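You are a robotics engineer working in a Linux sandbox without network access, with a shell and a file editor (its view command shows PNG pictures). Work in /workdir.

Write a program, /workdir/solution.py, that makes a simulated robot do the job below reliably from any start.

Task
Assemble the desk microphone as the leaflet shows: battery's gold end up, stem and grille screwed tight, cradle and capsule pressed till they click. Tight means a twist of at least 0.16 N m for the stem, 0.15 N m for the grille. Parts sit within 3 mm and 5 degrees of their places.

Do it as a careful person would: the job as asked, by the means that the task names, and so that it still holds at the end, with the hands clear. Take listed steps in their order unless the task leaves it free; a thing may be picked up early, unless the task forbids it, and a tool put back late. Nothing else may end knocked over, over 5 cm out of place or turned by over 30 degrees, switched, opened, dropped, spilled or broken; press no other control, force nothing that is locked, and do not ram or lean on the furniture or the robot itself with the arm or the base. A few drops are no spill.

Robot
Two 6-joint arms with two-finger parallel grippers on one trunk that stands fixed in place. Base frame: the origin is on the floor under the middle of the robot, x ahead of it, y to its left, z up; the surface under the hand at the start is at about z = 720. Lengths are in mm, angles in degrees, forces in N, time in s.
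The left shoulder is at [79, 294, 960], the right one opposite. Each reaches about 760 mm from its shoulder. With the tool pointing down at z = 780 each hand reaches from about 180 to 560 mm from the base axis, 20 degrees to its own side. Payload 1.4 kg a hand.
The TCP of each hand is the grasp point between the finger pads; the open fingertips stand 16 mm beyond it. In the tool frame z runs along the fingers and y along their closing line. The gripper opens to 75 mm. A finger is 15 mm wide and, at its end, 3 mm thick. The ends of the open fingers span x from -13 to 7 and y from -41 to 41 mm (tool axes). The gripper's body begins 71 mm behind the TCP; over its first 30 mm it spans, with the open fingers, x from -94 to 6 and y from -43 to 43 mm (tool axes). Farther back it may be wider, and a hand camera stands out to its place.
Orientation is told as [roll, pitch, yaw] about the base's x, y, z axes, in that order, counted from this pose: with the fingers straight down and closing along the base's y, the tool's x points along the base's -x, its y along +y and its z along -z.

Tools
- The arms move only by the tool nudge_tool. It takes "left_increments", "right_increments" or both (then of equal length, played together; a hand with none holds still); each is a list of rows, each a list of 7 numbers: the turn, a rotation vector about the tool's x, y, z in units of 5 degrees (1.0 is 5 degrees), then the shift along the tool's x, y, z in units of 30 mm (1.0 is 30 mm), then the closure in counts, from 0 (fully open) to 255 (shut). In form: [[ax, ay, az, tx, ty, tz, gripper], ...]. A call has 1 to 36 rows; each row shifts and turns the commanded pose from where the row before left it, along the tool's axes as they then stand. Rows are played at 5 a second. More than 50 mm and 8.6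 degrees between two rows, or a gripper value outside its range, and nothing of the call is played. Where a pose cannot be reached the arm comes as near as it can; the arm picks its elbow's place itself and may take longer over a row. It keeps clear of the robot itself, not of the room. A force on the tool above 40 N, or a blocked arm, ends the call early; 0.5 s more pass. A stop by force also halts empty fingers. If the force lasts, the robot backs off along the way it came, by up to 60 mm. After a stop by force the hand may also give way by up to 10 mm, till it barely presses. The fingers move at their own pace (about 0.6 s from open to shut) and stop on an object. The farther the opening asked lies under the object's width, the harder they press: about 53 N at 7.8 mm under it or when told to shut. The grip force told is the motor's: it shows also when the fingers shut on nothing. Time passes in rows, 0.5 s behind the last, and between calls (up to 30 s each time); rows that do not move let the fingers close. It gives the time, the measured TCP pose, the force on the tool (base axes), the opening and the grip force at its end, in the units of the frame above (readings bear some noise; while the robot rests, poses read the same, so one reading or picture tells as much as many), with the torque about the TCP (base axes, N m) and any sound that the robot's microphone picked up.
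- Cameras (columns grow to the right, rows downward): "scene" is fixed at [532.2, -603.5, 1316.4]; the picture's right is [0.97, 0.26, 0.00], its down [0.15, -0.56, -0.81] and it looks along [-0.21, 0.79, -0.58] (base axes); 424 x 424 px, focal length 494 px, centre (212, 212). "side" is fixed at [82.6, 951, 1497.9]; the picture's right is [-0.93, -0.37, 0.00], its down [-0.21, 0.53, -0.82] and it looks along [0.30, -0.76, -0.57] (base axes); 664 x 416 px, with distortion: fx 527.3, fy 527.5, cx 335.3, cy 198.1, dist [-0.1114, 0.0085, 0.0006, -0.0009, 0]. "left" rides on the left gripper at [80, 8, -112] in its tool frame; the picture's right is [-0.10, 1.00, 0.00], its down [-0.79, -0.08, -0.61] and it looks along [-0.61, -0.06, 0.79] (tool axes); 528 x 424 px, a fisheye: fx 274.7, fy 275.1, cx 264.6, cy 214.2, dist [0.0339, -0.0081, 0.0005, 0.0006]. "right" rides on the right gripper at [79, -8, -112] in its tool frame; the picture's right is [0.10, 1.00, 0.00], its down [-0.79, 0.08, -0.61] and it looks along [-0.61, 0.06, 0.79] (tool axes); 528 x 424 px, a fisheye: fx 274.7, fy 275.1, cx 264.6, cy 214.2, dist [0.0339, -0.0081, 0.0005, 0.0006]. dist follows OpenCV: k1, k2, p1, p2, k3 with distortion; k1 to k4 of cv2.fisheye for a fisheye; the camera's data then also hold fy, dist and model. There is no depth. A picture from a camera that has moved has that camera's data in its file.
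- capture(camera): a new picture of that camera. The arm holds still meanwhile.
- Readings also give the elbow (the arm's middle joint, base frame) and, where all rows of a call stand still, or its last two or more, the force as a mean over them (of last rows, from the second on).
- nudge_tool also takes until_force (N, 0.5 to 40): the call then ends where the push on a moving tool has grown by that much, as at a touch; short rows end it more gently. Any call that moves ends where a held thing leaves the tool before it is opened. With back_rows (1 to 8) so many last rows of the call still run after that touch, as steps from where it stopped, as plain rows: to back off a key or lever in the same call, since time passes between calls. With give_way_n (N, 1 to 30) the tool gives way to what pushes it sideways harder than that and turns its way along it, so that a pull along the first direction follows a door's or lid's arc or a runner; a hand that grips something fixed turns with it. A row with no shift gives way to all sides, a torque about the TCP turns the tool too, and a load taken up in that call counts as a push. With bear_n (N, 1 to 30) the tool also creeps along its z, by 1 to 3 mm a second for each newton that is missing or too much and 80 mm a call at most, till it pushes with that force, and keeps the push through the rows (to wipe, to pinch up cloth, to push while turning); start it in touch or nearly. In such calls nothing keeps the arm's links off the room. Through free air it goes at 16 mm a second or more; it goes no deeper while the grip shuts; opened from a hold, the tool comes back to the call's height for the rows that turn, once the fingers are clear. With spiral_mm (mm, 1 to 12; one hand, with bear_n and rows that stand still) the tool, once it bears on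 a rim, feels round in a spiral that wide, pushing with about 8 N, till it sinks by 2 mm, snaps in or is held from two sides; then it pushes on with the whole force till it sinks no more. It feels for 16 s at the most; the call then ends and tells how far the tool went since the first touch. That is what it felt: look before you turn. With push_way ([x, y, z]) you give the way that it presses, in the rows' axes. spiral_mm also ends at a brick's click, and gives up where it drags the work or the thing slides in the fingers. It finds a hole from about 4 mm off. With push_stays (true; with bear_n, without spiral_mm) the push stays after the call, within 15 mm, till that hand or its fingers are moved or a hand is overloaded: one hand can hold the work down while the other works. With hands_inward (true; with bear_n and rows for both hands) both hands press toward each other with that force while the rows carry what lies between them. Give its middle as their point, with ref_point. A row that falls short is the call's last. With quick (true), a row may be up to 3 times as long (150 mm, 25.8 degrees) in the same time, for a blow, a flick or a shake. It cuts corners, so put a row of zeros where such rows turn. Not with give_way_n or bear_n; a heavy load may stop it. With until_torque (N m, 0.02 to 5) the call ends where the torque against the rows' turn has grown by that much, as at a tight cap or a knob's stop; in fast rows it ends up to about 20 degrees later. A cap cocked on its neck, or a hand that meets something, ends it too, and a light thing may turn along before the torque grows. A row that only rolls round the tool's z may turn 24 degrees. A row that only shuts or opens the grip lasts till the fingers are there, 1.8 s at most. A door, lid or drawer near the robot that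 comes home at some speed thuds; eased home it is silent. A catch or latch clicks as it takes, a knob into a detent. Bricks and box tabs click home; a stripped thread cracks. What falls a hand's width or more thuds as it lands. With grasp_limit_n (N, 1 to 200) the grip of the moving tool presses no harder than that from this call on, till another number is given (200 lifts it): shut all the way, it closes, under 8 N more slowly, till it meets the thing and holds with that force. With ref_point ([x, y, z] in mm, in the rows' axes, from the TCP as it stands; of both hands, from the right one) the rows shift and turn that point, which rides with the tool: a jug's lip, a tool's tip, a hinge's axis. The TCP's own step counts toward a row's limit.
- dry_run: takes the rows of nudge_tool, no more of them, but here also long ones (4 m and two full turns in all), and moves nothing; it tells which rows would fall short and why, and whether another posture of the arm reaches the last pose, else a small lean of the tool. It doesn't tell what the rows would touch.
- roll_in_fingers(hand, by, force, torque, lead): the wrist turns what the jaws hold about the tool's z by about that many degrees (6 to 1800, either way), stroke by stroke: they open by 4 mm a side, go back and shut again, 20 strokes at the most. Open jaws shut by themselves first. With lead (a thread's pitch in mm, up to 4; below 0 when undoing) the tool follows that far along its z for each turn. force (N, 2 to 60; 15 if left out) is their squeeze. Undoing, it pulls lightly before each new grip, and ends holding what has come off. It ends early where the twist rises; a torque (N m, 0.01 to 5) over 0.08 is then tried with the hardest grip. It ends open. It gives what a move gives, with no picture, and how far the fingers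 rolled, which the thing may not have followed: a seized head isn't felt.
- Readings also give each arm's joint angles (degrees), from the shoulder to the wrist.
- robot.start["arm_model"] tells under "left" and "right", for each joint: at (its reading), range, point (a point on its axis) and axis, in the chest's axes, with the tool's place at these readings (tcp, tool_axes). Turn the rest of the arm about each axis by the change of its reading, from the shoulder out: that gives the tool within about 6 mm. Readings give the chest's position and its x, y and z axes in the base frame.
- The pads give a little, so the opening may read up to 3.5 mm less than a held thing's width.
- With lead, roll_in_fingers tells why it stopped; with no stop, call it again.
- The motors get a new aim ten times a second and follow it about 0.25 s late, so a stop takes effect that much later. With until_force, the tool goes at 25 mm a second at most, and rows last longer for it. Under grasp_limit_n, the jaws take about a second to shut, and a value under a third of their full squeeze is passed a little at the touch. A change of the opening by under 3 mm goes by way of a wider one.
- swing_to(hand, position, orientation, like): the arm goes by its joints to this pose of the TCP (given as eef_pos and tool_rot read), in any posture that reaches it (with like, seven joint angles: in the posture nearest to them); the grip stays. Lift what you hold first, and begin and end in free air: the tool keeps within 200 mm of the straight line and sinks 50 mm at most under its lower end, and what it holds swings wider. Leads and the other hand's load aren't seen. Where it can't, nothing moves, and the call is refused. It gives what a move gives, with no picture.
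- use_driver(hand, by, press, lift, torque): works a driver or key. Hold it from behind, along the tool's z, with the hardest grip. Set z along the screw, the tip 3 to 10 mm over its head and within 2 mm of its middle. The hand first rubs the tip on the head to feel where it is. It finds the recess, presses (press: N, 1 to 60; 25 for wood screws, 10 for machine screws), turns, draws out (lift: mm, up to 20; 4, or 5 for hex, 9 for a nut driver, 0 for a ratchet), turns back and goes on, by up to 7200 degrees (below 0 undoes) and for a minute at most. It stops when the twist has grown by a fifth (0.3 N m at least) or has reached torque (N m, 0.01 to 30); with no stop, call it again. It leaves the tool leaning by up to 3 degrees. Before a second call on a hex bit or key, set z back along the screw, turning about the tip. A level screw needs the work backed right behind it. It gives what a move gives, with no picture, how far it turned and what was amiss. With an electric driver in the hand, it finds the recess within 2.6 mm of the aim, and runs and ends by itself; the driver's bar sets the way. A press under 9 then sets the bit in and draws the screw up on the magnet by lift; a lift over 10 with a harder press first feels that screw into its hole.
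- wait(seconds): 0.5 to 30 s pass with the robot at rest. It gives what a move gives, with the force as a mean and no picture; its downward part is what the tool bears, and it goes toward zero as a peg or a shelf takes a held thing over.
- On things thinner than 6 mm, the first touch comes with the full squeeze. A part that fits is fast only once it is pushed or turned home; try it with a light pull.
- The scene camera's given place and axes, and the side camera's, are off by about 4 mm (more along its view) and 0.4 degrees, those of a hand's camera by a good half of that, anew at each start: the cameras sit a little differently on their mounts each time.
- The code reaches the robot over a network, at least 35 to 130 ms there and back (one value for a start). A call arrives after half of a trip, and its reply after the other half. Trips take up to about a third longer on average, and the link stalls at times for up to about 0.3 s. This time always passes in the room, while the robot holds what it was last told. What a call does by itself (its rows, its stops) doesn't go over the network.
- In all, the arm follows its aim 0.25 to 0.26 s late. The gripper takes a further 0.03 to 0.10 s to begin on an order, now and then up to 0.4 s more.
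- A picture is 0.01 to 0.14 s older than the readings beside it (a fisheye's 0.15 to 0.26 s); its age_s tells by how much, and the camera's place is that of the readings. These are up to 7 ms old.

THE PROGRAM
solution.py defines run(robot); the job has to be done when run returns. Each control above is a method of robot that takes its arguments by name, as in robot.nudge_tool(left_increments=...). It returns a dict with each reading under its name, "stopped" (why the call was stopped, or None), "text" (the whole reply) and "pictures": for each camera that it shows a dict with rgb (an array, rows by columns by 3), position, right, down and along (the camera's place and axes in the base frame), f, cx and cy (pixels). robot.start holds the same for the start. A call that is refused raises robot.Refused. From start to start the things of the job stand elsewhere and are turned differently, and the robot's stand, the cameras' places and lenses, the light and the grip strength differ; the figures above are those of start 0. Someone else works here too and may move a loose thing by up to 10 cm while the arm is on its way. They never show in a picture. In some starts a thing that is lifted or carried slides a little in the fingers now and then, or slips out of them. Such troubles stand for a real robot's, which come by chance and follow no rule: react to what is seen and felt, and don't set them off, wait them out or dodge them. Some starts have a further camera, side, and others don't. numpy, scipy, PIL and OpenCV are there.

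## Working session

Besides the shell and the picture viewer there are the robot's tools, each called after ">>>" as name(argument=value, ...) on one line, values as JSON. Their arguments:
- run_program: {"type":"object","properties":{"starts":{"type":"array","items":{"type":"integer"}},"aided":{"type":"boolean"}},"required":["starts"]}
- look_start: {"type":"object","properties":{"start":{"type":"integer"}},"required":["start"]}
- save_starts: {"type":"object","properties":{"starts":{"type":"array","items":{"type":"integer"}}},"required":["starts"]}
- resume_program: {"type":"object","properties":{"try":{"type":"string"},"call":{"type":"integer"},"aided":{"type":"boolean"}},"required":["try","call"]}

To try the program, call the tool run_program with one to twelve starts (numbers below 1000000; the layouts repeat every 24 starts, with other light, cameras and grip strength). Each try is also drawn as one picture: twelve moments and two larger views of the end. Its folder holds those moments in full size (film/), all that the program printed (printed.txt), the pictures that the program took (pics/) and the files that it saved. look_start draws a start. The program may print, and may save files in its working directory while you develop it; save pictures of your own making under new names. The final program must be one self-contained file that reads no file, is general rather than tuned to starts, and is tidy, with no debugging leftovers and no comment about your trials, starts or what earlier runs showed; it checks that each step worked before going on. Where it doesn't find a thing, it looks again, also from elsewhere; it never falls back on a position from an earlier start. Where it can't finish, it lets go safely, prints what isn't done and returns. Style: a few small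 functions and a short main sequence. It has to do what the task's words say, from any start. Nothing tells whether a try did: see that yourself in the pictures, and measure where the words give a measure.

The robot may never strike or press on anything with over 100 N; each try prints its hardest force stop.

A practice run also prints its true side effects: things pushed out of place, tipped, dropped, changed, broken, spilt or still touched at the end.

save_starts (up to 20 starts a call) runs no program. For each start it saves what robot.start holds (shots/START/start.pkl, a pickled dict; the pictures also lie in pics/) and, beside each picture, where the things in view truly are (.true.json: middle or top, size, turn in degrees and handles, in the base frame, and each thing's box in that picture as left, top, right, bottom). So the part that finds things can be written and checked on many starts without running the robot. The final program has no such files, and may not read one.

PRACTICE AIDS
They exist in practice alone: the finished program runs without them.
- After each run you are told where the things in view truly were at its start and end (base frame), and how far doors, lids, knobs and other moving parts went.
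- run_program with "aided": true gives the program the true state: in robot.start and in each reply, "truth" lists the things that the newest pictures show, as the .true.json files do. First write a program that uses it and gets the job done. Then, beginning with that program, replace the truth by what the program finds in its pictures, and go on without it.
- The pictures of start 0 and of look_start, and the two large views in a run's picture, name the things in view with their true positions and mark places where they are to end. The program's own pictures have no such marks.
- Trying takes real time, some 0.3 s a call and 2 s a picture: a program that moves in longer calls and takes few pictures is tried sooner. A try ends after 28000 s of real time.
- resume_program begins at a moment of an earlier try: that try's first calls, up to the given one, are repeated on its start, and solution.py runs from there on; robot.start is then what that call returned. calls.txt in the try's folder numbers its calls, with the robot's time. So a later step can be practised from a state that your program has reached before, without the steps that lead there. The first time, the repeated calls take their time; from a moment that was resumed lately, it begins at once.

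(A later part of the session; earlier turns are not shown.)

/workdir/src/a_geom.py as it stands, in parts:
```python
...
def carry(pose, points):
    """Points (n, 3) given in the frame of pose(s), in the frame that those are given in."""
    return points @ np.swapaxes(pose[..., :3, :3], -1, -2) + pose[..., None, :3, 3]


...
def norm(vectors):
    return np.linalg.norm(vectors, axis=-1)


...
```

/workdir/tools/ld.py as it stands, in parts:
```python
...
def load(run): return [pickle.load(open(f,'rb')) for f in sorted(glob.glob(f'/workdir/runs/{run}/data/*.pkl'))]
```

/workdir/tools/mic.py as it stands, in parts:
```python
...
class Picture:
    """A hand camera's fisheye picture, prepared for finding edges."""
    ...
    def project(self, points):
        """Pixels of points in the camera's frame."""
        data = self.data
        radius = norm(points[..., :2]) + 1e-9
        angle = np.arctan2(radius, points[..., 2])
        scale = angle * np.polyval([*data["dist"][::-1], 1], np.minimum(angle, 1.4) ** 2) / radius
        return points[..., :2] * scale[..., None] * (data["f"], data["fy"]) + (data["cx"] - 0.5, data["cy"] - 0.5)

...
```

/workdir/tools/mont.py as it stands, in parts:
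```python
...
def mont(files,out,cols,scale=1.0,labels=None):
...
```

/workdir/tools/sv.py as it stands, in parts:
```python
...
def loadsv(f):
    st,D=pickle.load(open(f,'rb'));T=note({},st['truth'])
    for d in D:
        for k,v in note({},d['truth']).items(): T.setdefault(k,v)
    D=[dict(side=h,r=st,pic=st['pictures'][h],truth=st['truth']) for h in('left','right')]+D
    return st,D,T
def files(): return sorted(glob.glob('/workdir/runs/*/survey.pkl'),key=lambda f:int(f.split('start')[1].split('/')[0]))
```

```bash
cd /workdir; cat src/b_vision.py
```

```text
# ------------------------------------------------------------------------------- pictures

class Picture:
    """A hand camera's fisheye picture, prepared for finding edges."""

    def __init__(self, data):
        self.data = data
        self.rgb = cv2.GaussianBlur(data["rgb"].astype(np.float32) / 255, (0, 0), 0.6)
        self.size = np.array(self.rgb.shape[1::-1])
        self.slopes = [cv2.Sobel(self.rgb, cv2.CV_32F, *order, ksize=1) / 2 for order in ((1, 0), (0, 1))]
        gain = 1 / (0.25 + cv2.blur(self.rgb.max(2), (9, 9)))
        across = [norm(self.slopes[0] * np.float32(np.cos(a)) + self.slopes[1] * np.float32(np.sin(a))) * gain
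                  for a in np.arange(8) * np.pi / 8]
        clear = [np.maximum(across[k] - across[k - 4], 0) for k in range(8)]
        self.edginess = np.array([cv2.GaussianBlur(c / (c + 0.03), (0, 0), 0.7) for c in clear])

    def project(self, points):
        """Pixels of points in the camera's frame."""
        data = self.data
        radius = norm(points[..., :2]) + 1e-9
        angle = np.arctan2(radius, points[..., 2])
        scale = angle * np.polyval([*data["dist"][::-1], 1], np.minimum(angle, 1.4) ** 2) / radius
        return points[..., :2] * scale[..., None] * (data["f"], data["fy"]) + (data["cx"] - 0.5, data["cy"] - 0.5)

    def shows(self, pixels):
        offset = np.abs(pixels - self.size / 2)
        return (offset < self.size / 2 - 4).all(-1) & (norm(offset) < 0.55 * self.size[0])

    def at(self, layers, layer, pixels):
        column, row = np.moveaxis(np.rint(pixels).clip(0, self.size - 1).astype(int), -1, 0)
        return layers[layer, row, column]

    def edge_score(self, pixels, normals):
        """How clearly the picture has an edge across each normal (0 to 1)."""
        bins = np.rint(np.arctan2(normals[..., 1], normals[..., 0]) * 8 / np.pi).astype(int) % 8
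        return self.at(self.edginess, bins, pixels)

    def nearest_edges(self, pixels, normals, reach):
        """How far along each normal the best edge lies, and how much to trust it."""
        steps = np.arange(-reach - 1, reach + 1.1, 0.5)
        probes = (pixels[:, None] + steps[:, None] * normals[:, None]).astype(np.float32)
        dx, dy = (cv2.remap(slope, probes, None, cv2.INTER_LINEAR) for slope in self.slopes)
        nx, ny = normals.T[..., None, None]
        across, lengthwise = norm(dx * nx + dy * ny), norm(dy * nx - dx * ny)
        mid = across[:, 2:-2]
        peak = (mid >= across[:, 1:-3]) & (mid > across[:, 3:-1]) & (mid > 1.5 * lengthwise[:, 2:-2])
        best = (peak * np.sqrt(mid) * np.exp(-0.5 * (steps[2:-2] / reach) ** 2)).argmax(1) + 2
        before, top, after = (across[np.arange(len(best)), best + k] for k in (-2, 0, 2))
        offsets = steps[best] + (0.5 * (before - after) / (before - 2 * top + after - 1e-9)).clip(-0.5, 0.5)
        return offsets, peak.any(1) * ((top - 0.008) / 0.04).clip(0, 1)


# --------------------------------------------------------------------------------- filter

class Filter:
    """The joint covariance of all that is estimated."""

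    def __init__(self):
        self.covariance, self.members = np.zeros((0, 0)), []

    def add(self, member, spread):
        count = len(self.covariance)
        self.covariance = np.pad(self.covariance, (0, len(spread)))
        self.members.append(member)
        index = np.arange(count, count + len(spread))
        self.loosen(index, spread)
        return index

    def loosen(self, index, spread, kept=0.0):
        """Keeps a share of these values' errors, and adds new ones."""
        self.covariance[:, index] *= kept
        self.covariance.T[:, index] *= kept
        self.covariance[index, index] += np.square(spread)

    def nudge(self, step):
        for member in self.members:
            member.nudge(step[member.index])

    def gain(self, rows):
        spread = self.covariance @ rows.T
        return np.linalg.solve(rows @ spread + np.eye(len(rows)), spread.T).T


class Body:
    """Something rigid whose pose is estimated, on its parent (None: the room)."""

    def __init__(self, name, shape, estimate):
        self.name, self.shape, self.estimate = name, shape, estimate
        self.parent, self.local, self.known, self.missed = None, np.eye(4), False, 0
        self.index = estimate.add(self, np.zeros(6))

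    @property
    def pose(self):
        return self.parent.pose @ self.local if self.parent else self.local

    def put(self, parent, local, spread):
        self.parent, self.local, self.known, self.missed = parent, local, True, 0
        self.estimate.loosen(self.index, spread)

    def slacken(self, spread):
        """Lets the body have shifted and turned by so much in its parent's frame."""
        root = adjoint(inv(self.local)) * spread
        self.estimate.covariance[np.ix_(self.index, self.index)] += root @ root.T

    def nudge(self, step):
        self.local = self.local @ frame(step[:3], step[3:])

    def motion(self):
        """How the body moves with each estimated value."""
        motion = self.parent.motion() if self.parent else np.zeros((6, len(self.estimate.covariance)))
        motion[:, self.index] += adjoint(self.pose)
        return motion


class Sighting:
    """A body's visible edges in one picture."""

    def __init__(self, body, camera, picture, others):
        self.body, self.camera, self.picture = body, camera, picture
        view = inv(camera.pose) @ body.pose
        points, directions, depths = body.shape.edges_from(inv(view)[:3, 3])
        keep = picture.shows(picture.project(carry(view, points)))
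        total = len(points)
        for other in others:
            points, directions, depths = points[keep], directions[keep], depths[keep]
            there = inv(other.pose)
            grown = 2.0 if other.name == "hand" and body.name != "hand" else -0.6
            keep = ~other.shape.hides(carry(there @ body.pose, points), (there @ camera.pose)[:3, 3], depths, grown)
        self.points, self.directions = points[keep], directions[keep]
        self.share, self.quality = keep.sum() / max(total, 1), 0.0

    def linearise(self):
        """Pixels, edge normals, the pixels' change with the body's pose, and that pose's change
        with each estimated value."""
        view, project = inv(self.camera.pose) @ self.body.pose, self.picture.project
        pixels = project(carry(view, self.points))
        ahead = project(carry(view, self.points + 0.1 * self.directions)) - pixels
        normals = ahead[:, ::-1] * (1, -1) / (norm(ahead)[:, None] + 1e-12)
        steps = 0.01 * np.eye(6)
        change = (project(carry(view @ frame(steps[:, :3], steps[:, 3:]), self.points)) - pixels) / 0.01
        motion = adjoint(inv(self.body.pose)) @ (self.body.motion() - self.camera.motion())
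        return pixels, normals, change, motion

    def search(self, covariance):
        """The best fitting among the body's likely poses, as a step, and its edge score."""
        pixels, normals, change, motion = self.linearise()
        values, vectors = np.linalg.eigh(motion @ covariance @ motion.T)
        root = vectors * np.sqrt(values.clip(0))
        change = np.tensordot(root.T, change, 1)
        blur = np.sqrt((change ** 2).sum((0, 2)).mean())
        best = np.zeros(6)
        for width, count in ((1.6, int(np.clip(40 * blur ** 2, 100, 5000))), (3 / max(blur, 3), 300), (1 / max(blur, 2), 200)):
            tries = best + np.vstack([np.zeros(6), RANDOM.normal(0, width, (count, 6))])
            scores = self.picture.edge_score(pixels + np.tensordot(tries, change, 1), normals).mean(1)
            winner = np.argmax(scores - 0.003 * (tries ** 2).sum(1))
            best = tries[winner]
        return root @ best, scores[winner]

    def equations(self, reach, step=np.zeros(6)):
        """Six weighted equations on the estimated values, from the edges near the body's."""
        pixels, normals, change, motion = self.linearise()
        slopes = (change * normals).sum(-1).T
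        offsets, trust = self.picture.nearest_edges(pixels + np.tensordot(step, change, 1), normals, reach)
        self.quality = np.mean(trust.clip(0, 0.3) / 0.3 * (abs(offsets) < 0.8))
        weights = trust / (1 + (3 * offsets / reach) ** 2) ** 2
        weights = np.sqrt(weights / (1 + weights.sum() / 30)) / 0.35
        basis, triangle = np.linalg.qr(slopes * weights[:, None])
        return triangle @ motion, basis.T @ (weights * (offsets + slopes @ step))


def absorb(estimate, camera, picture, bodies):
    """Corrects the estimate by a picture. Returns the sightings of what should show in it."""
    prior, moved, seen, sightings = estimate.covariance.copy(), 0, [], {}
    for body in bodies:
        if not len(body.shape.edges):
            continue
        others = [other for other in bodies if not other.name == body.name == "hand"]
        sighting = Sighting(body, camera, picture, others)
        if len(sighting.points) < 14:
            continue
        sightings[body] = sighting
        step, sighting.score = sighting.search(estimate.covariance)
        rows, misses = sighting.equations(2, step)
        if sighting.score > 0.2 and sighting.quality > 0.3:
            gain = estimate.gain(rows)
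            estimate.nudge(gain @ misses)
            estimate.covariance -= gain @ rows @ estimate.covariance
            moved = moved + gain @ misses
            seen.append(sighting)
    if seen:
        estimate.covariance = prior
        for reach in (2.5, 2, 1.5, 1.5):
            rows, misses = map(np.concatenate, zip(*(sighting.equations(reach) for sighting in seen)))
            gain = estimate.gain(rows)
            step = gain @ (misses + rows @ moved) - moved
            estimate.nudge(step)
            moved = moved + step
        posterior = prior - gain @ rows @ prior
        estimate.covariance = (posterior + posterior.T) / 2
    for sighting in sightings.values():
        sighting.seen = sighting in seen
    return sightings
```

```bash
cd /workdir; cat src/c_arm.py src/d_move.py src/f_world.py
```

```text
# ----------------------------------------------------------------------------------- arms

DOWN = spin(Y, 180)                           # the tool pointing down, closing along y
AXES = np.array([Z, Y, Y, Y, X, Z])
LINKS = np.array([(0, 0, 0), (20, 0, 0), (0, 0, 264), (245, 0, 60), (0, 0, -74), (0, 0, 0)], float)
FLANGE = frame((-44, 0, -166.3)) @ DOWN
LIMITS = np.array([(-140, 140), (-88, 118), (-76, 85), (-178, -2), (-88, 88), (-118, 118)], float)


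def joint_frames(joints):
    """The frames of the six joints and the tool, from the arm's mount."""
    frames, pose = [], np.eye(4)
    for link, axis, angle in zip(LINKS, AXES, np.moveaxis(joints, -1, 0)):
        pose = pose @ frame(link, np.multiply.outer(angle, axis))
        frames.append(pose)
    return np.stack(frames + [pose @ FLANGE], axis=-3)


def joints_for(tool):
    """Joint angles for tool pose(s) given from the arm's mount; out of reach, the elbow's is -90."""
    wrist = tool @ inv(FLANGE)
    x, y, z = np.moveaxis(wrist[..., :3, 3], -1, 0)
    swivel = np.degrees(np.arctan2(y, x))
    m = spin(Z, -swivel) @ wrist
    pitch = np.arctan2(m[..., 0, 2], m[..., 2, 2])
    out = np.hypot(x, y) - LINKS[1, 0] - LINKS[4, 2] * np.sin(pitch)
    up = z - LINKS[4, 2] * np.cos(pitch)
    upper, fore = norm(LINKS[2:4])
    cosine = (out ** 2 + up ** 2 - upper ** 2 - fore ** 2) / (2 * upper * fore)
    bend = np.arccos(cosine.clip(-1, 1))
    shoulder = np.arctan2(out, up) - np.arctan2(fore * np.sin(bend), upper + fore * np.cos(bend))
    elbow = np.where(cosine < 1, bend - np.arctan2(LINKS[3, 0], LINKS[3, 2]), -np.pi / 2)
    angles = [shoulder, elbow, pitch - shoulder - elbow, np.arcsin(-m[..., 1, 2].clip(-1, 1)),
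              np.arctan2(m[..., 1, 0], m[..., 1, 1])]
    return np.stack([swivel, *map(np.degrees, angles)], axis=-1)


def sag_levers(joints):
    """The lever (m) of the hand's weight about each joint."""
    frames = joint_frames(joints)
    hand = carry(frames[..., 6, :, :], np.array([(-44.0, 0, -125)]))
    axes = (frames[..., :6, :3, :3] @ AXES[..., None])[..., 0]
    return (np.cross(hand - frames[..., :6, :3, 3], -Z) * axes).sum(-1) / 1000


class Kinematics:
    """An arm's estimated errors: joint offsets, sag, play and the shift of its mount."""

    OFFSETS, SAG, PLAY, SHIFT = slice(0, 6), slice(6, 12), slice(12, 18), slice(18, 21)
    PLAY_SPREAD = np.array([0.25, 0.12, 0.18, 0.3, 0.3, 0.3])

    def __init__(self, side, estimate, start):
        self.side, self.estimate = side, estimate
        swivel, shoulder = np.array(start["arm_model"][side]["point"][:2]) + start["chest position"]
        self.mount = np.array([*swivel[:2], shoulder[2]])
        self.errors = np.zeros(21)
        self.errors[self.SAG], self.joints = (0, 1, 2, 8, 8, 0), np.zeros(6)
        self.index = estimate.add(self, np.r_[1, 1, 1, 3, 2, 2.5, 0, 1, 2, 6, 6, 0, self.PLAY_SPREAD, 10, 6, 6])
        self.take(start)

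    def take(self, reading):
        axes = Rotation.from_euler("xyz", reading[f"{self.side}_tool_rot"], degrees=True)
        self.read = frame(reading[f"{self.side}_eef_pos"], axes.as_rotvec(degrees=True)) @ DOWN
        joints = joints_for(frame(-self.mount) @ self.read)
        kept = 1 / (1 + abs(joints - self.joints) / 4)
        self.joints, self.levers = joints, sag_levers(joints)
        self.errors[self.PLAY] *= kept
        self.estimate.loosen(self.index[self.PLAY], self.PLAY_SPREAD * np.sqrt(1 - kept ** 2), kept)
        self.nudge(0)

    def bends(self, levers):
        return self.errors[self.OFFSETS] + self.errors[self.SAG] * levers + self.errors[self.PLAY]

    def nudge(self, step):
        self.errors += step
        self.base = frame(self.mount + self.errors[self.SHIFT])
        self.frames = self.base @ joint_frames(self.joints + self.bends(self.levers))
        self.pose = self.frames[6]

    def motion(self):
        turns = np.array([adjoint(pose)[:, 3:] @ axis for pose, axis in zip(self.frames, AXES)]).T
        motion = np.zeros((6, len(self.estimate.covariance)))
        motion[:, self.index] = np.hstack([turns, turns * self.levers, turns, np.eye(6, 3)])
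        return motion

    def solve(self, poses):
        """The true joint angles that put the tool at these poses."""
        return joints_for(inv(self.base) @ poses)

    def joints_read(self, poses):
        joints = self.solve(poses)
        return joints - self.bends(sag_levers(joints))

    def readings_at(self, poses):
        """What the tool's pose reads at these true poses."""
        return frame(self.mount) @ joint_frames(self.joints_read(poses))[..., 6, :, :]

    def slack(self, poses):
        """How far the joints are from their limits at these poses."""
        joints = self.joints_read(poses)
        return np.minimum(joints - LIMITS[:, 0], LIMITS[:, 1] - joints).min(-1)


def camera_pose(data):
    axes = Rotation.from_matrix(np.array([data["right"], data["down"], data["along"]]).T)
    return frame(data["position"], axes.as_rotvec(degrees=True))


def beads(start, end, radius):
    """Balls (x, y, z, radius) that cover a rod."""
    count = int(norm(np.subtract(end, start)) / (1.2 * radius)) + 2
    return [[*point, radius] for point in np.linspace(start, end, count)]


def hand_balls(width):
    """Balls that cover the gripper and its camera, in the tool's frame."""
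    balls = beads((-44, 0, -100), (-44, 0, -170), 33) + beads((0, 0, -122), (70, 0, -122), 10)
    for y in (-27, 0, 27):
        balls += beads((-77, y, -85), (-11, y, -85), 20)
    for z, front, back, radius in ((13, -6, 3, 2.5), (8, -9, 3, 3), (2, -13, 3, 3.5), (-6, -18, 3, 4),
                                   (-15, -24, 3, 5), (-27, -30, 1, 7), (-41, -38, -1, 10), (-58, -82, -2, 13)):
        for y in np.array((-1, 1)) * (width / 2 + 0.7 * radius):
            balls += beads((front, y, z), (back, y, z), radius)
    return np.array(balls + [[92, 0, -122, 25]])


LINK_BALLS = {2: np.array(beads((0, 0, 30), (245, 0, 60), 34)),
              4: np.array([(64, 0, 0, 40), (35, 0, 0, 36), (-10, 0, 0, 36), (0, 0, 74, 42)], float)}
PLATFORM = Shape([box(-100, 160, -450, 450, 780, 858)]
                 + [lathe((75, 858), (75, 1000), centre=(60, y)) for y in (-300, 300)], outlined=False)


def stance(point, heading, pitch=0):
    """The tool's pose at a point, with its fingers swung from straight down toward the heading."""
    return frame(point, np.multiply.outer(heading, Z)) @ spin(Y, -np.asarray(pitch)) @ DOWN


class Arm:
    """Moves one arm to true poses, clear of what is known."""

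    def __init__(self, side, world):
        self.side, self.world, start = side, world, world.robot.start
        self.kin = Kinematics(side, world.estimate, start)
        self.camera = Body("camera", None, world.estimate)
        self.camera.put(self.kin, inv(self.kin.read) @ camera_pose(start["pictures"][side]), [2.3] * 3 + [0.25] * 3)
        self.hand = [Body("hand", shape, world.estimate) for shape in (FINGERS[-1], FINGERS[1], PALM)]
        self.rest = stance((230, 1.35 * self.kin.mount[1], 985), 0)
        self.closure, self.held = 0, None

    @property
    def pose(self):
        return self.kin.pose

    @property
    def other(self):
        return next(arm for arm in self.world.arms if arm is not self)

    def take(self, reading):
        self.kin.take(reading)
        self.width, self.push = reading[f"{self.side}_width"], reading[f"{self.side}_force"][2]
        for body, side in zip(self.hand, (-1, 1, 0)):
            body.put(self.kin, frame(side * self.width / 2 * Y), [0, 0.3 * abs(side), 0, 0, 0, 0])

    def balls(self, poses, width, load=None):
        """Centres and radii of balls that cover the arm and its load at these poses."""
        frames = self.kin.base @ joint_frames(self.kin.solve(poses))
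        groups = [(6, hand_balls(width)), *LINK_BALLS.items()]
        if load:
            groups.append((6, np.pad(carry(load.local, load.shape.edges[::9, :3]), ((0, 0), (0, 1)))))
        centres = [carry(frames[..., link, :, :], balls[:, :3]) for link, balls in groups]
        return np.concatenate(centres, -2), np.concatenate([balls[:, 3] for _, balls in groups])

    def gaps(self, poses, width, ignored=(), beside=None):
        """Each ball's distance from the nearest obstacle; the other arm may be imagined elsewhere."""
        centres, radii = self.balls(poses, width, None if self.held in ignored else self.held)
        gaps = self.world.clearance(centres, [self.held, *ignored])
        theirs, sizes = self.other.balls(*beside or (self.other.pose, self.other.width))
        near = ((centres > theirs.min(0) - 110) & (centres < theirs.max(0) + 110)).all(-1)
        gaps[near] = np.minimum(gaps[near], (cdist(centres[near], theirs) - sizes).min(1))
        return gaps - radii

    def room(self, poses, width, ignored=(), beside=None):
        """How well the arm fits at these poses: 0 is touching or out of reach, 1 is ample."""
        room = (self.kin.slack(poses) / 16).clip(0, 1)
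        reached = room > 0
        if reached.any():
            gaps = self.gaps(poses[reached], width, ignored, beside)
            ample, hand = np.full(gaps.shape[-1], 30.0), hand_balls(width)
            ample[:len(hand)] = np.interp(-hand[:, 2], (-13, 60, 120), (6, 20, 30))
            room[reached] = np.minimum(room[reached], (gaps / ample).min(-1))
        return room

    def play(self, steps, **options):
        """Plays steps, each a pose in the frame of the one before. Returns why it stopped, if so."""
        rows = [[*turn_of(step) / 5, *step[:3, 3] / 30, self.closure] for step in steps]
        reply = self.world.robot.nudge_tool(**{f"{self.side}_increments": np.array(rows).tolist()}, **options)
        self.world.take(reply)
        return reply["stopped"]

    def follow(self, poses, **options):
        """Goes through true poses, a row for each. Returns whether a stop on torque ended that."""
        if self.kin.slack(poses).min() < -2:
            raise Trouble(f"the {self.side} arm can't reach that far")
        readings = np.array([self.kin.read, *self.kin.readings_at(poses)])
        steps = inv(readings[:-1]) @ readings[1:]
        for first in range(0, len(steps), 36):
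            stopped = self.play(steps[first:first + 36], **options)
            if stopped and "torque grew" not in stopped:
                raise Trouble(stopped)
            if stopped:
                return True
        return False

    def line(self, goal):
        way = inv(self.pose) @ goal
        count = int(max(norm(way[:3, 3]) / 12, norm(turn_of(way)) / 5)) + 1
        self.follow(between(self.pose, goal, np.arange(1, count + 1) / count))

    def creep(self, goal, way, pace=12, push=6):
        """Nears the goal along a way, mending its course step by step, till it is there or is
        pushed up with so many newtons."""
        pushes = [self.push]
        for _ in range(40):
            left = (goal - self.pose)[:3, 3] @ way
            if left < 0.8 or self.push - np.percentile(pushes, 30).clip(-4, 2) > push:
                break
            self.line(frame(min(np.clip(0.45 * left, 3, pace) - left, 0) * way) @ goal)
            pushes.append(self.push)

    def ease(self):
        """Lifts the hand till it no longer pushes."""
        for _ in range(8):
            if self.push > 3:
                self.line(raised(self.pose, 0.25 * min(self.push, 12)))

    def leg(self, start, end, pace):
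        """Poses on the joints' straight way from start to end, setting off and arriving gently."""
        start, end = self.kin.solve(start), self.kin.solve(end)
        poses = joint_frames(np.linspace(start, end, 6))[:, 6]
        steps = inv(poses[:-1]) @ poses[1:]
        count = int(7.9 * max(norm(steps[:, :3, 3]).max(), 6 * norm(turn_of(steps)).max()) / pace) + 2
        shares = np.sin(np.arange(1, count + 1) * np.pi / 2 / count) ** 2
        return self.kin.base @ joint_frames(start + np.outer(shares, end - start))[:, 6]

    def way_to(self, goal, margin, detours):
        """The corners of a short way to the goal that keeps a margin from everything, or None."""
        ends = np.array([self.pose, goal])
        places, leasts = self.balls(ends, self.width, self.held)[0], self.gaps(ends, self.width)

        def clear(start, end):
            poses = self.leg(start, end, 22)
            gone = norm(self.balls(poses, self.width, self.held)[0][:, None] - places)
            needed = np.minimum(leasts.min(1)[:, None] - 2 + 0.01 * margin * gone, margin).min(1)
            return (self.gaps(poses, self.width) > needed).all()

        def near(end):
            inward = (self.kin.mount - end[:3, 3]) * (1, 1, 0)
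            shifts = RANDOM.uniform((-0.05, 0), (0.4, 260), (detours, 2)) @ np.array([inward, Z])
            shifts += RANDOM.normal(0, 0.15, (detours, 3)) * norm(shifts)[:, None]
            poses = frame(shifts) @ end @ frame(np.outer(RANDOM.uniform(-40, 0, detours), Z))
            poses = poses @ spin(Y, RANDOM.normal(0, 0.08, detours) * norm(shifts))
            return [end] + [via for via in poses[self.kin.slack(poses) > 4] if clear(end, via)]

        ways = np.array([(ends[0], *vias, goal) for vias in itertools.product(near(ends[0]), near(goal))])
        lengths = norm(np.diff(self.kin.solve(ways), axis=1) * (4, 4, 3, 2, 2, 1)).sum(1)
        ways = list(ways[lengths.argsort()])
        return next((way for way in ways[:40] + ways[40::len(ways) // 150 + 1] if clear(*way[1:3])), None)

    def travel(self, goal):
        """Goes to a pose by a way that keeps clear of everything."""
        if abs(goal - self.pose)[:3, 3].max() < 10 and norm(turn_of(inv(goal) @ self.pose)) < 4:
            return
        for margin, detours in ((25, 1), (25, 25), (18, 60), (8, 120)):
            way = self.way_to(goal, margin, detours)
            if way is not None:
                self.follow(np.vstack([self.leg(a, b, 36) for a, b in zip(way, way[1:]) if (a != b).any()]))
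                return
        raise Trouble(f"the {self.side} arm has no clear way")

    def set_grip(self, width, **options):
        self.closure = float(np.clip(255 * (1 - width / 75), 0, 255))
        self.play([np.eye(4)], **options)


# ---------------------------------------------------------------------------------- world

CELL = 8
CELLS = np.moveaxis(np.mgrid[100:800:CELL, -480:520:CELL, TABLE_Z:TABLE_Z + 1], 0, -1)[:, :, 0]


class World:
    """All that is known: the arms, the things, and where the table is bare."""

    def __init__(self, robot):
        self.robot, self.estimate, self.clicks = robot, Filter(), 0
        self.things = {name: Body(name, shape, self.estimate) for name, shape in SHAPES.items()}
        self.things["next leaflet"] = Body("leaflet", SHAPES["leaflet"], self.estimate)
        self.arms = [Arm(side, self) for side in ("left", "right")]
        self.bare, self.spacing = np.zeros(CELLS.shape[:2]), np.full(CELLS.shape[:2], 100.0)
        self.take(robot.start)

    @property
    def known(self):
        return [body for body in self.things.values() if body.known]

    def take(self, reply):
        self.clicks += any(line.startswith("heard") and "snap" in line for line in reply["text"].splitlines())
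        for arm in self.arms:
            arm.take(reply)

    def clearance(self, points, ignored=()):
        """The points' distance from the table, the robot's platform and the things."""
        cells = np.rint((points[..., :2] - CELLS[0, 0, :2]) / CELL).clip(0, np.array(self.bare.shape) - 1).astype(int)
        height = points[..., 2] - TABLE_Z
        gaps = np.minimum(height, np.hypot(self.spacing[cells[..., 0], cells[..., 1]], (height - 40).clip(0)))
        gaps = np.minimum(gaps, PLATFORM.distance(points) + 8)
        for body in self.known:
            if body not in ignored:
                gaps = np.minimum(gaps, body.shape.distance(carry(inv(body.pose), points)))
        return gaps

    def look(self, arm, data=None):
        picture = Picture(data or self.robot.capture(camera=arm.side)["pictures"][arm.side])
        return picture, absorb(self.estimate, arm.camera, picture, arm.hand + self.known)

    def outlook(self, point, arms):
        """An arm and a pose from which its camera has a good view of a place on the table."""
        headings, pitches = np.mgrid[-90:91:15, -10:41:10].reshape(2, -1)
        poses = stance((*point[:2], TABLE_Z), headings, pitches) @ frame(np.outer(-225 / np.cos(np.radians(pitches)), Z))
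        merits = np.array([arm.room(poses, arm.width).clip(0, 0.6) for arm in arms])
        merits += (merits > 0.2) * (1 - abs(pitches) / 150 + RANDOM.uniform(0, 0.15, merits.shape))
        which, pose = np.unravel_index(merits.argmax(), merits.shape)
        return (arms[which], poses[pose]) if merits.max() > 0.2 else (None, None)
```

```bash
cd /workdir; cat tools/h.py tools/sv.py tools/mont.py tools/build.sh tools/last.sh; cat solution.py
```

```text
# dev harness
import sys,os,pickle,time; sys.path.insert(0,'/workdir/tools')
from mic import *
import mic
from PIL import Image
np.set_printoptions(precision=1,suppress=True,linewidth=220)
NAMES={'foot':'cast foot','holder':'pop shield','sleeve':'foam sleeve','body':'microphone body','cradle':'shock cradle','grille':'grille','shield':'pop shield','stem':'stem','capsule':'capsule','battery':'battery','leaflet':'leaflet','next leaflet':'leaflet2'}
def true_pose(truth,n):
    t=truth[NAMES[n]];return frame([*t['centre'][:2],724 if n=='shield' else 720],[0,0,t['yaw']])
def note(T,things):
    for t in things:
        n=t['name']
        if n=='leaflet' and t['centre'][1]>330: n='leaflet2'
        T[n]=t
    return T
def show(pic,S,s=2):
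    im=cv2.resize(pic.data['rgb'],None,fx=s,fy=s,interpolation=cv2.INTER_CUBIC)
    for b,g in S.items():
        for u in g.linearise()[0]: cv2.circle(im,(int((u[0]+.5)*s*16-8),int((u[1]+.5)*s*16-8)),12,(255,0,255) if g.seen else (255,255,0),-1,cv2.LINE_AA,4)
    return Image.fromarray(im)
def extra(r):
    return [l for l in r['text'].split('\n') if not l.startswith(('left_','right_','chest','left joints','right joints','truth','t:'))]
class Rec:
    def __init__(s,robot): s._r=robot; s.start=robot.start; s.Refused=robot.Refused; s.n=0; s.truth=note({},robot.start.get('truth',[]))
    def __getattr__(s,k):
        if k.startswith('_'): raise AttributeError(k)
        def f(**a):
            r=getattr(s._r,k)(**a); s.n+=1; note(s.truth,r.get('truth',[]));s.last=r
            if k=='capture':
                if 'heard' in r['text']: print('  [%d] in capture'%s.n,r['text'][:200])
            elif extra(r): print('  [%d]'%s.n,' / '.join(extra(r))[:200])
            return r
        return f
def init(w,T):
    for n,b in w.things.items():
        if not b.known and NAMES[n] in T: b.put(None,true_pose(T,n),[1,1,0,0,0,1*(b.name in('foot','holder','shield','leaflet'))])
class Fake:
    def __init__(s,st): s.start=st; s.Refused=Exception
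import sys; sys.path.insert(0,'/workdir/tools')
from h import *
import glob
def loadsv(f):
    st,D=pickle.load(open(f,'rb'));T=note({},st['truth'])
    for d in D:
        for k,v in note({},d['truth']).items(): T.setdefault(k,v)
    D=[dict(side=h,r=st,pic=st['pictures'][h],truth=st['truth']) for h in('left','right')]+D
    return st,D,T
def files(): return sorted(glob.glob('/workdir/runs/*/survey.pkl'),key=lambda f:int(f.split('start')[1].split('/')[0]))
import sys
from PIL import Image, ImageDraw
def mont(files,out,cols,scale=1.0,labels=None):
    ims=[Image.open(f).convert('RGB') if isinstance(f,str) else f for f in files]
    if scale!=1: ims=[i.resize((int(i.width*scale),int(i.height*scale)),Image.LANCZOS) for i in ims]
    w=max(i.width for i in ims);h=max(i.height for i in ims)
    rows=(len(ims)+cols-1)//cols
    M=Image.new('RGB',(w*cols,h*rows))
    for k,i in enumerate(ims):
        M.paste(i,((k%cols)*w,(k//cols)*h))
        t=labels[k] if labels else (files[k][-28:] if isinstance(files[k],str) else str(k))
        ImageDraw.Draw(M).text(((k%cols)*w+3,(k//cols)*h+3),t,fill=(255,255,0))
    M.save(out)
if __name__=='__main__':
    mont(sys.argv[4:],sys.argv[1],int(sys.argv[2]),float(sys.argv[3]))
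cd /workdir; cat src/[a-z]_*.py > tools/mic.py
cd /workdir; cut -c1-${1:-210} $(ls -d runs/* | tail -1)/printed.txt | grep -v '^  look' 
import sys; sys.path.insert(0,'/workdir/tools')
from h import *
def run(robot):
    w=World(Rec(robot)); L,R=w.arms; D=[];rd={'r':robot.start}
    init(w,w.robot.truth)
    if not w.things['leaflet'].known: w.things['leaflet'].put(None,w.things['holder'].pose@frame([131,160,0]),[30,15,0,0,0,3])
    for a in w.arms: w.look(a,robot.start['pictures'][a.side])
    for p in((300,-130),(300,160),(500,200),(520,-120)):
        try:
            a=L if p[1]>0 else R
            a.other.travel(a.other.rest);a,pose=w.outlook(p,[a])
            if a is None: print('no outlook',p);continue
            a.travel(pose);r=w.robot.last;c=w.robot.capture(camera=a.side);w.look(a,c['pictures'][a.side]);init(w,w.robot.truth)
            D.append(dict(side=a.side,r={k:v for k,v in r.items() if k not in('pictures','truth')},pic=c['pictures'][a.side],truth=c['truth']))
        except Trouble as e: print(e)
    st=dict(robot.start);st['pictures']={k:v for k,v in st['pictures'].items() if k in('left','right')}
    pickle.dump((st,D),open('survey.pkl','wb'))
```

```bash
cd /workdir; ls start0/pics; python3 - <<'E'
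import sys; sys.path.insert(0,'tools')
from sv import *
from mont import mont
F=files();print(len(F))
ims=[]
for f in F[:2]:
    st,D,T=loadsv(f)
    for d in D: ims.append(Image.fromarray(d['pic']['rgb']))
mont(ims,'view/a.png',3,1.0)
print(T.keys()); print(T['cast foot'])
P=pickle.load(open('view/svposes.pkl','rb'));print(type(P),len(P)); k=list(P)[0] if isinstance(P,dict) else 0; print(k,type(P[k]),len(P[k]));print(P[k][0])
E
```

```text
000_left.json
000_left.png
000_right.json
000_right.png
000_scene.json
000_scene.png
000_side.json
000_side.png
24
dict_keys(['cast foot', 'microphone body', 'battery', 'foam sleeve', 'pop shield', 'stem', 'shock cradle', 'capsule', 'grille', 'link plug', 'camera bracket', 'lock pin', 'leaflet', 'leaflet2', 'gripper body', 'padded finger'])
{'name': 'cast foot', 'centre': [543.0, 82.0, 735.0], 'size': [104.0, 127.0, 30.0], 'yaw': -40.0, 'tilt': 0, 'foot_top_z': [720.0, 750.0]}
<class 'list'> 24
0 <class 'list'> 6
(array([[   0. ,    0.8,    0.6,  262.1],
       [   1. ,    0. ,   -0. ,  198.6],
       [  -0. ,    0.6,   -0.8, 1069.7],
       [   0. ,    0. ,    0. ,    1. ]]), {'foot': (array([[  1. ,  -0.2,   0. , 369.5],
       [  0.2,   1. ,   0. ,  20.4],
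       [  0. ,   0. ,   1. , 720. ],
       [  0. ,   0. ,   0. ,   1. ]]), True), 'stem': (array([[ -1. ,   0.1,   0. , 525.6],
       [ -0.1,  -1. ,   0. , -87.3],
       [  0. ,   0. ,   1. , 720. ],
       [  0. ,   0. ,   0. ,   1. ]]), True), 'cradle': (array([[ -0.7,   0.7,   0. , 356.9],
       [ -0.7,  -0.7,   0. , 227.5],
       [  0. ,   0. ,   1. , 720. ],
       [  0. ,   0. ,   0. ,   1. ]]), True), 'body': (array([[ -0.8,  -0.6,   0. , 522.8],
       [  0.6,  -0.8,   0. ,  40.9],
       [  0. ,   0. ,   1. , 720. ],
       [  0. ,   0. ,   0. ,   1. ]]), True), 'battery': (array([[ -0.5,  -0.9,   0. , 473.3],
       [  0.9,  -0.5,   0. , 147.3],
       [  0. ,   0. ,   1. , 720. ],
       [  0. ,   0. ,   0. ,   1. ]]), True), 'capsule': (array([[   0.8,   -0.6,    0. ,  378.3],
       [   0.6,    0.8,    0. , -123.5],
       [   0. ,    0. ,    1. ,  720. ],
       [   0. ,    0. ,    0. ,    1. ]]), True), 'sleeve': (array([[  0.9,  -0.4,   0. , 474.2],
       [  0.4,   0.9,   0. , -63.6],
       [  0. ,   0. ,   1. , 720. ],
       [  0. ,   0. ,   0. ,   1. ]]), True), 'grille': (array([[  -0.9,    0.4,    0. ,  538.7],
       [  -0.4,   -0.9,    0. , -176.1],
       [   0. ,    0. ,    1. ,  720. ],
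       [   0. ,    0. ,    0. ,    1. ]]), True), 'shield': (array([[ -0. ,   1. ,   0. , 501.4],
       [ -1. ,  -0. ,   0. , 140.8],
       [  0. ,   0. ,   1. , 724. ],
       [  0. ,   0. ,   0. ,   1. ]]), True), 'holder': (array([[ -0. ,   1. ,   0. , 499.8],
       [ -1. ,  -0. ,   0. , 141.3],
       [  0. ,   0. ,   1. , 720. ],
       [  0. ,   0. ,   0. ,   1. ]]), True), 'leaflet': (array([[ -0. ,   1. ,   0. , 654. ],
       [ -1. ,  -0. ,   0. ,  25.9],
       [  0. ,   0. ,   1. , 720. ],
       [  0. ,   0. ,   0. ,   1. ]]), True), 'next leaflet': (array([[ -0. ,   1. ,   0. , 668.5],
       [ -1. ,  -0. ,   0. , 560.2],
       [  0. ,   0. ,   1. , 720. ],
       [  0. ,   0. ,   0. ,   1. ]]), True)}, [array([[ -1. ,  -0.1,   0. , 345.8],
       [ -0.1,   1. ,  -0. , 157. ],
       [ -0. ,  -0. ,  -1. , 960.5],
       [  0. ,   0. ,   0. ,   1. ]]), array([[ -1. ,  -0.1,   0. , 338.7],
       [ -0.1,   1. ,  -0. , 231.9],
       [ -0. ,  -0. ,  -1. , 958.8],
       [  0. ,   0. ,   0. ,   1. ]]), array([[ -1. ,  -0.1,   0. , 342.3],
       [ -0.1,   1. ,  -0. , 194.4],
       [ -0. ,  -0. ,  -1. , 959.6],
       [  0. ,   0. ,   0. ,   1. ]])])
```

View /workdir/view/a.png

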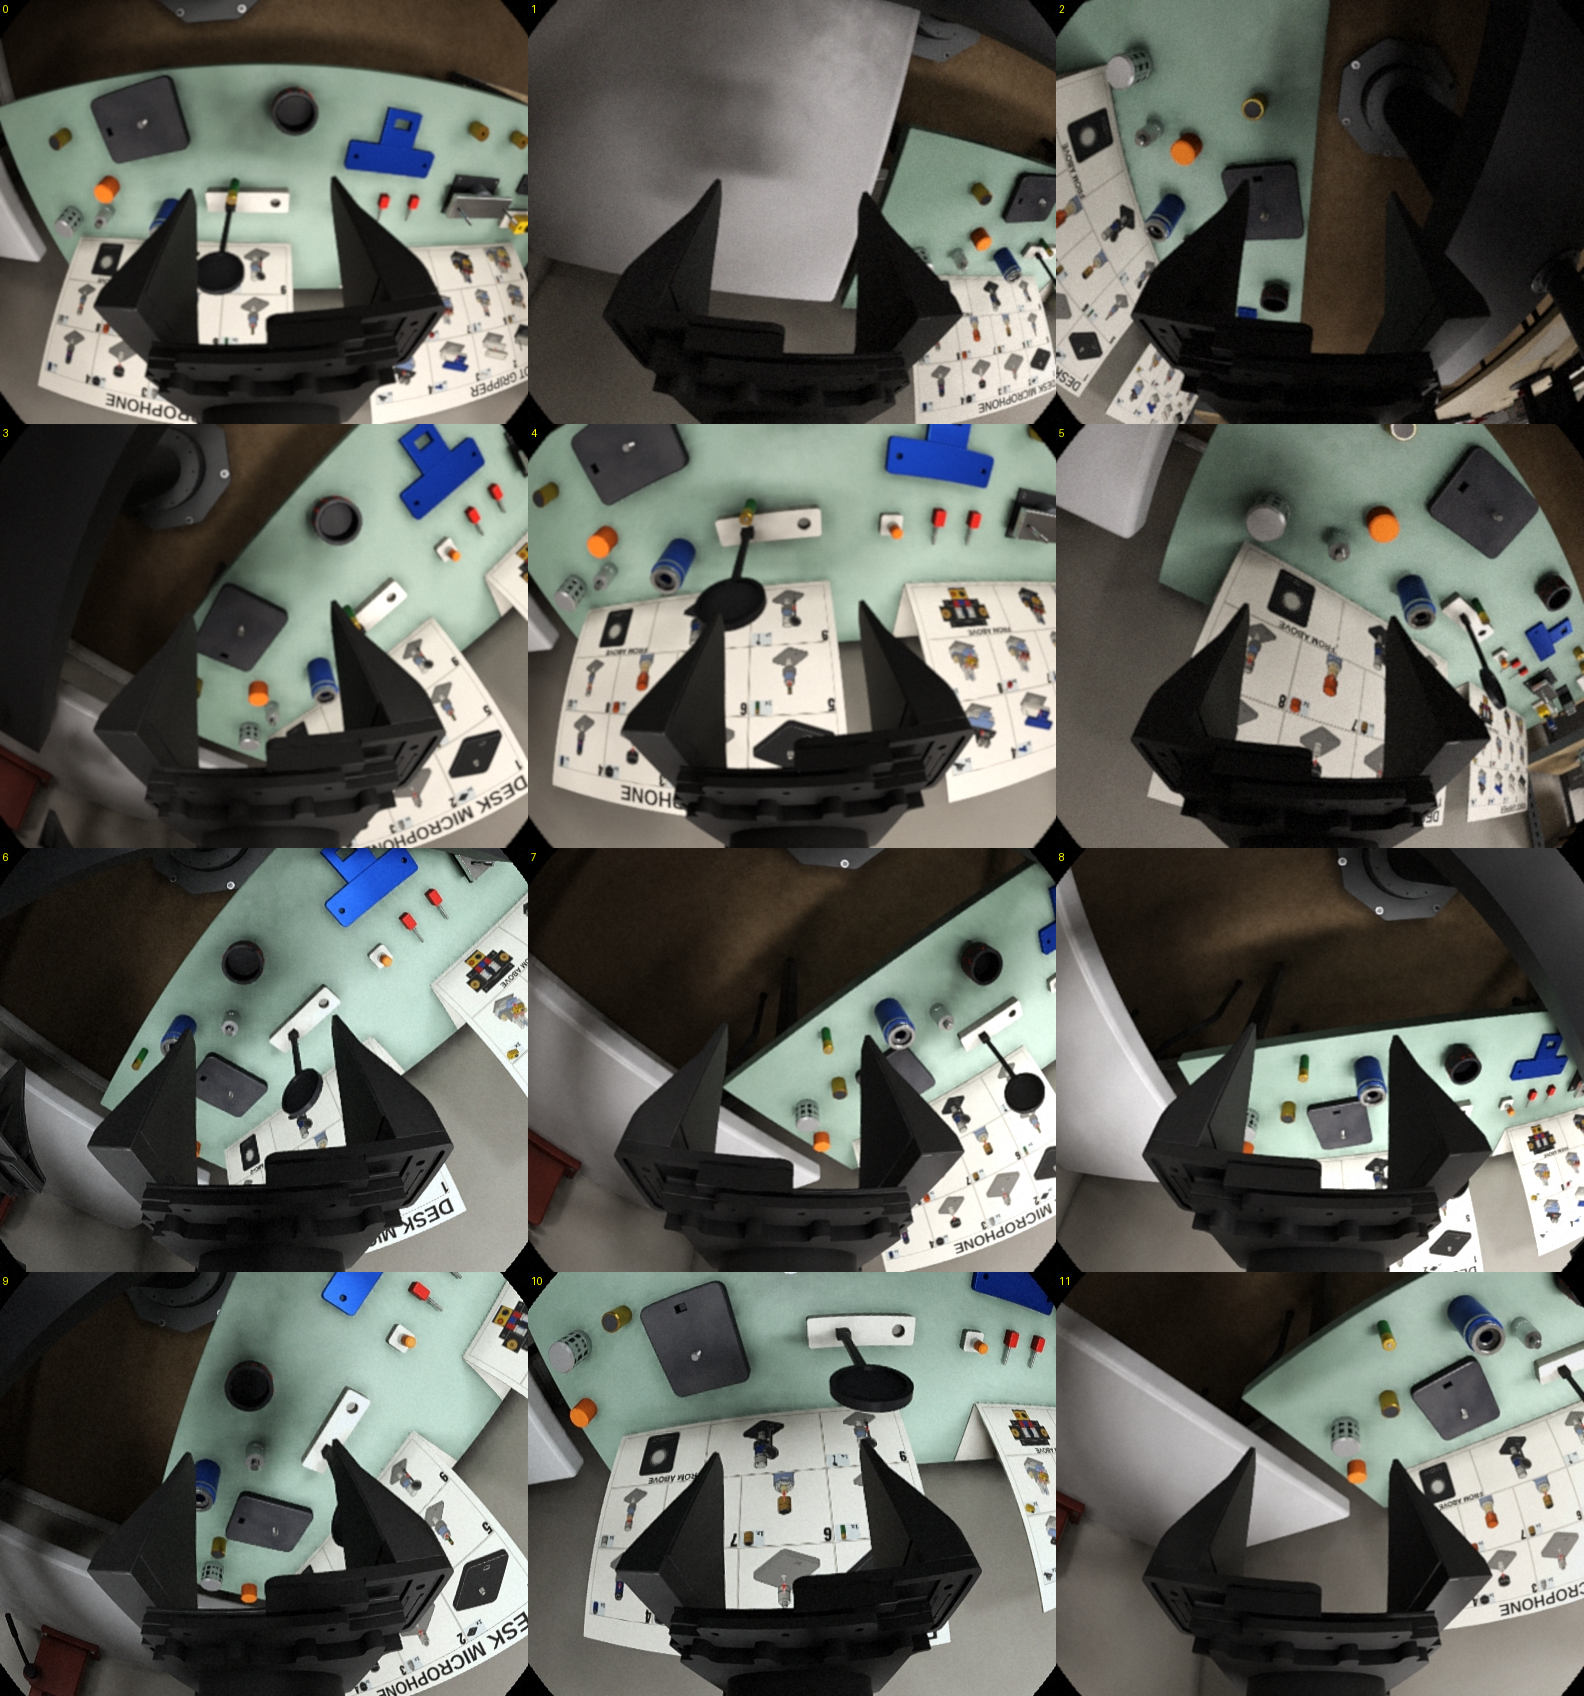

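View /workdir/start0/pics/000_scene.png

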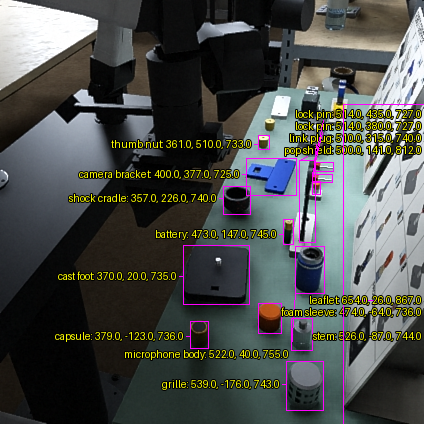

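```bash
cd /workdir; cat > tools/c1.py <<'E'
import sys; sys.path.insert(0,'/workdir/tools')
from sv import *
from mont import mont
P=pickle.load(open('view/svposes.pkl','rb'))
rows={}
names=['stem','cradle','body','battery','capsule','sleeve','grille']
crops={n:[] for n in names}
for f,PP in zip(files(),P):
    st,D,T=loadsv(f)
    for d,(cam,th,hands) in zip(D,PP):
        pic=Picture(d['pic'])
        for n in names:
            if n in th and th[n][1]:
                c=carry(inv(cam)@th[n][0],np.array([[0,0,SHAPES[n].height/2]]))
                u=pic.project(c)[0]
                if 32<u[0]<496 and 32<u[1]<392 and norm(c[0])<420:
                    x,y=u.round().astype(int); crops[n].append(Image.fromarray(d['pic']['rgb'][y-32:y+32,x-32:x+32]))
ims=[]
for n in names:
    print(n,len(crops[n])); k=np.linspace(0,len(crops[n])-1,24).astype(int); ims+=[crops[n][i] for i in k]
mont(ims,'view/a.png',12,2.0,labels=['']*len(ims))
E
python3 tools/c1.py
```

```text
stem 54
cradle 55
body 49
battery 56
capsule 52
sleeve 34
grille 47
```

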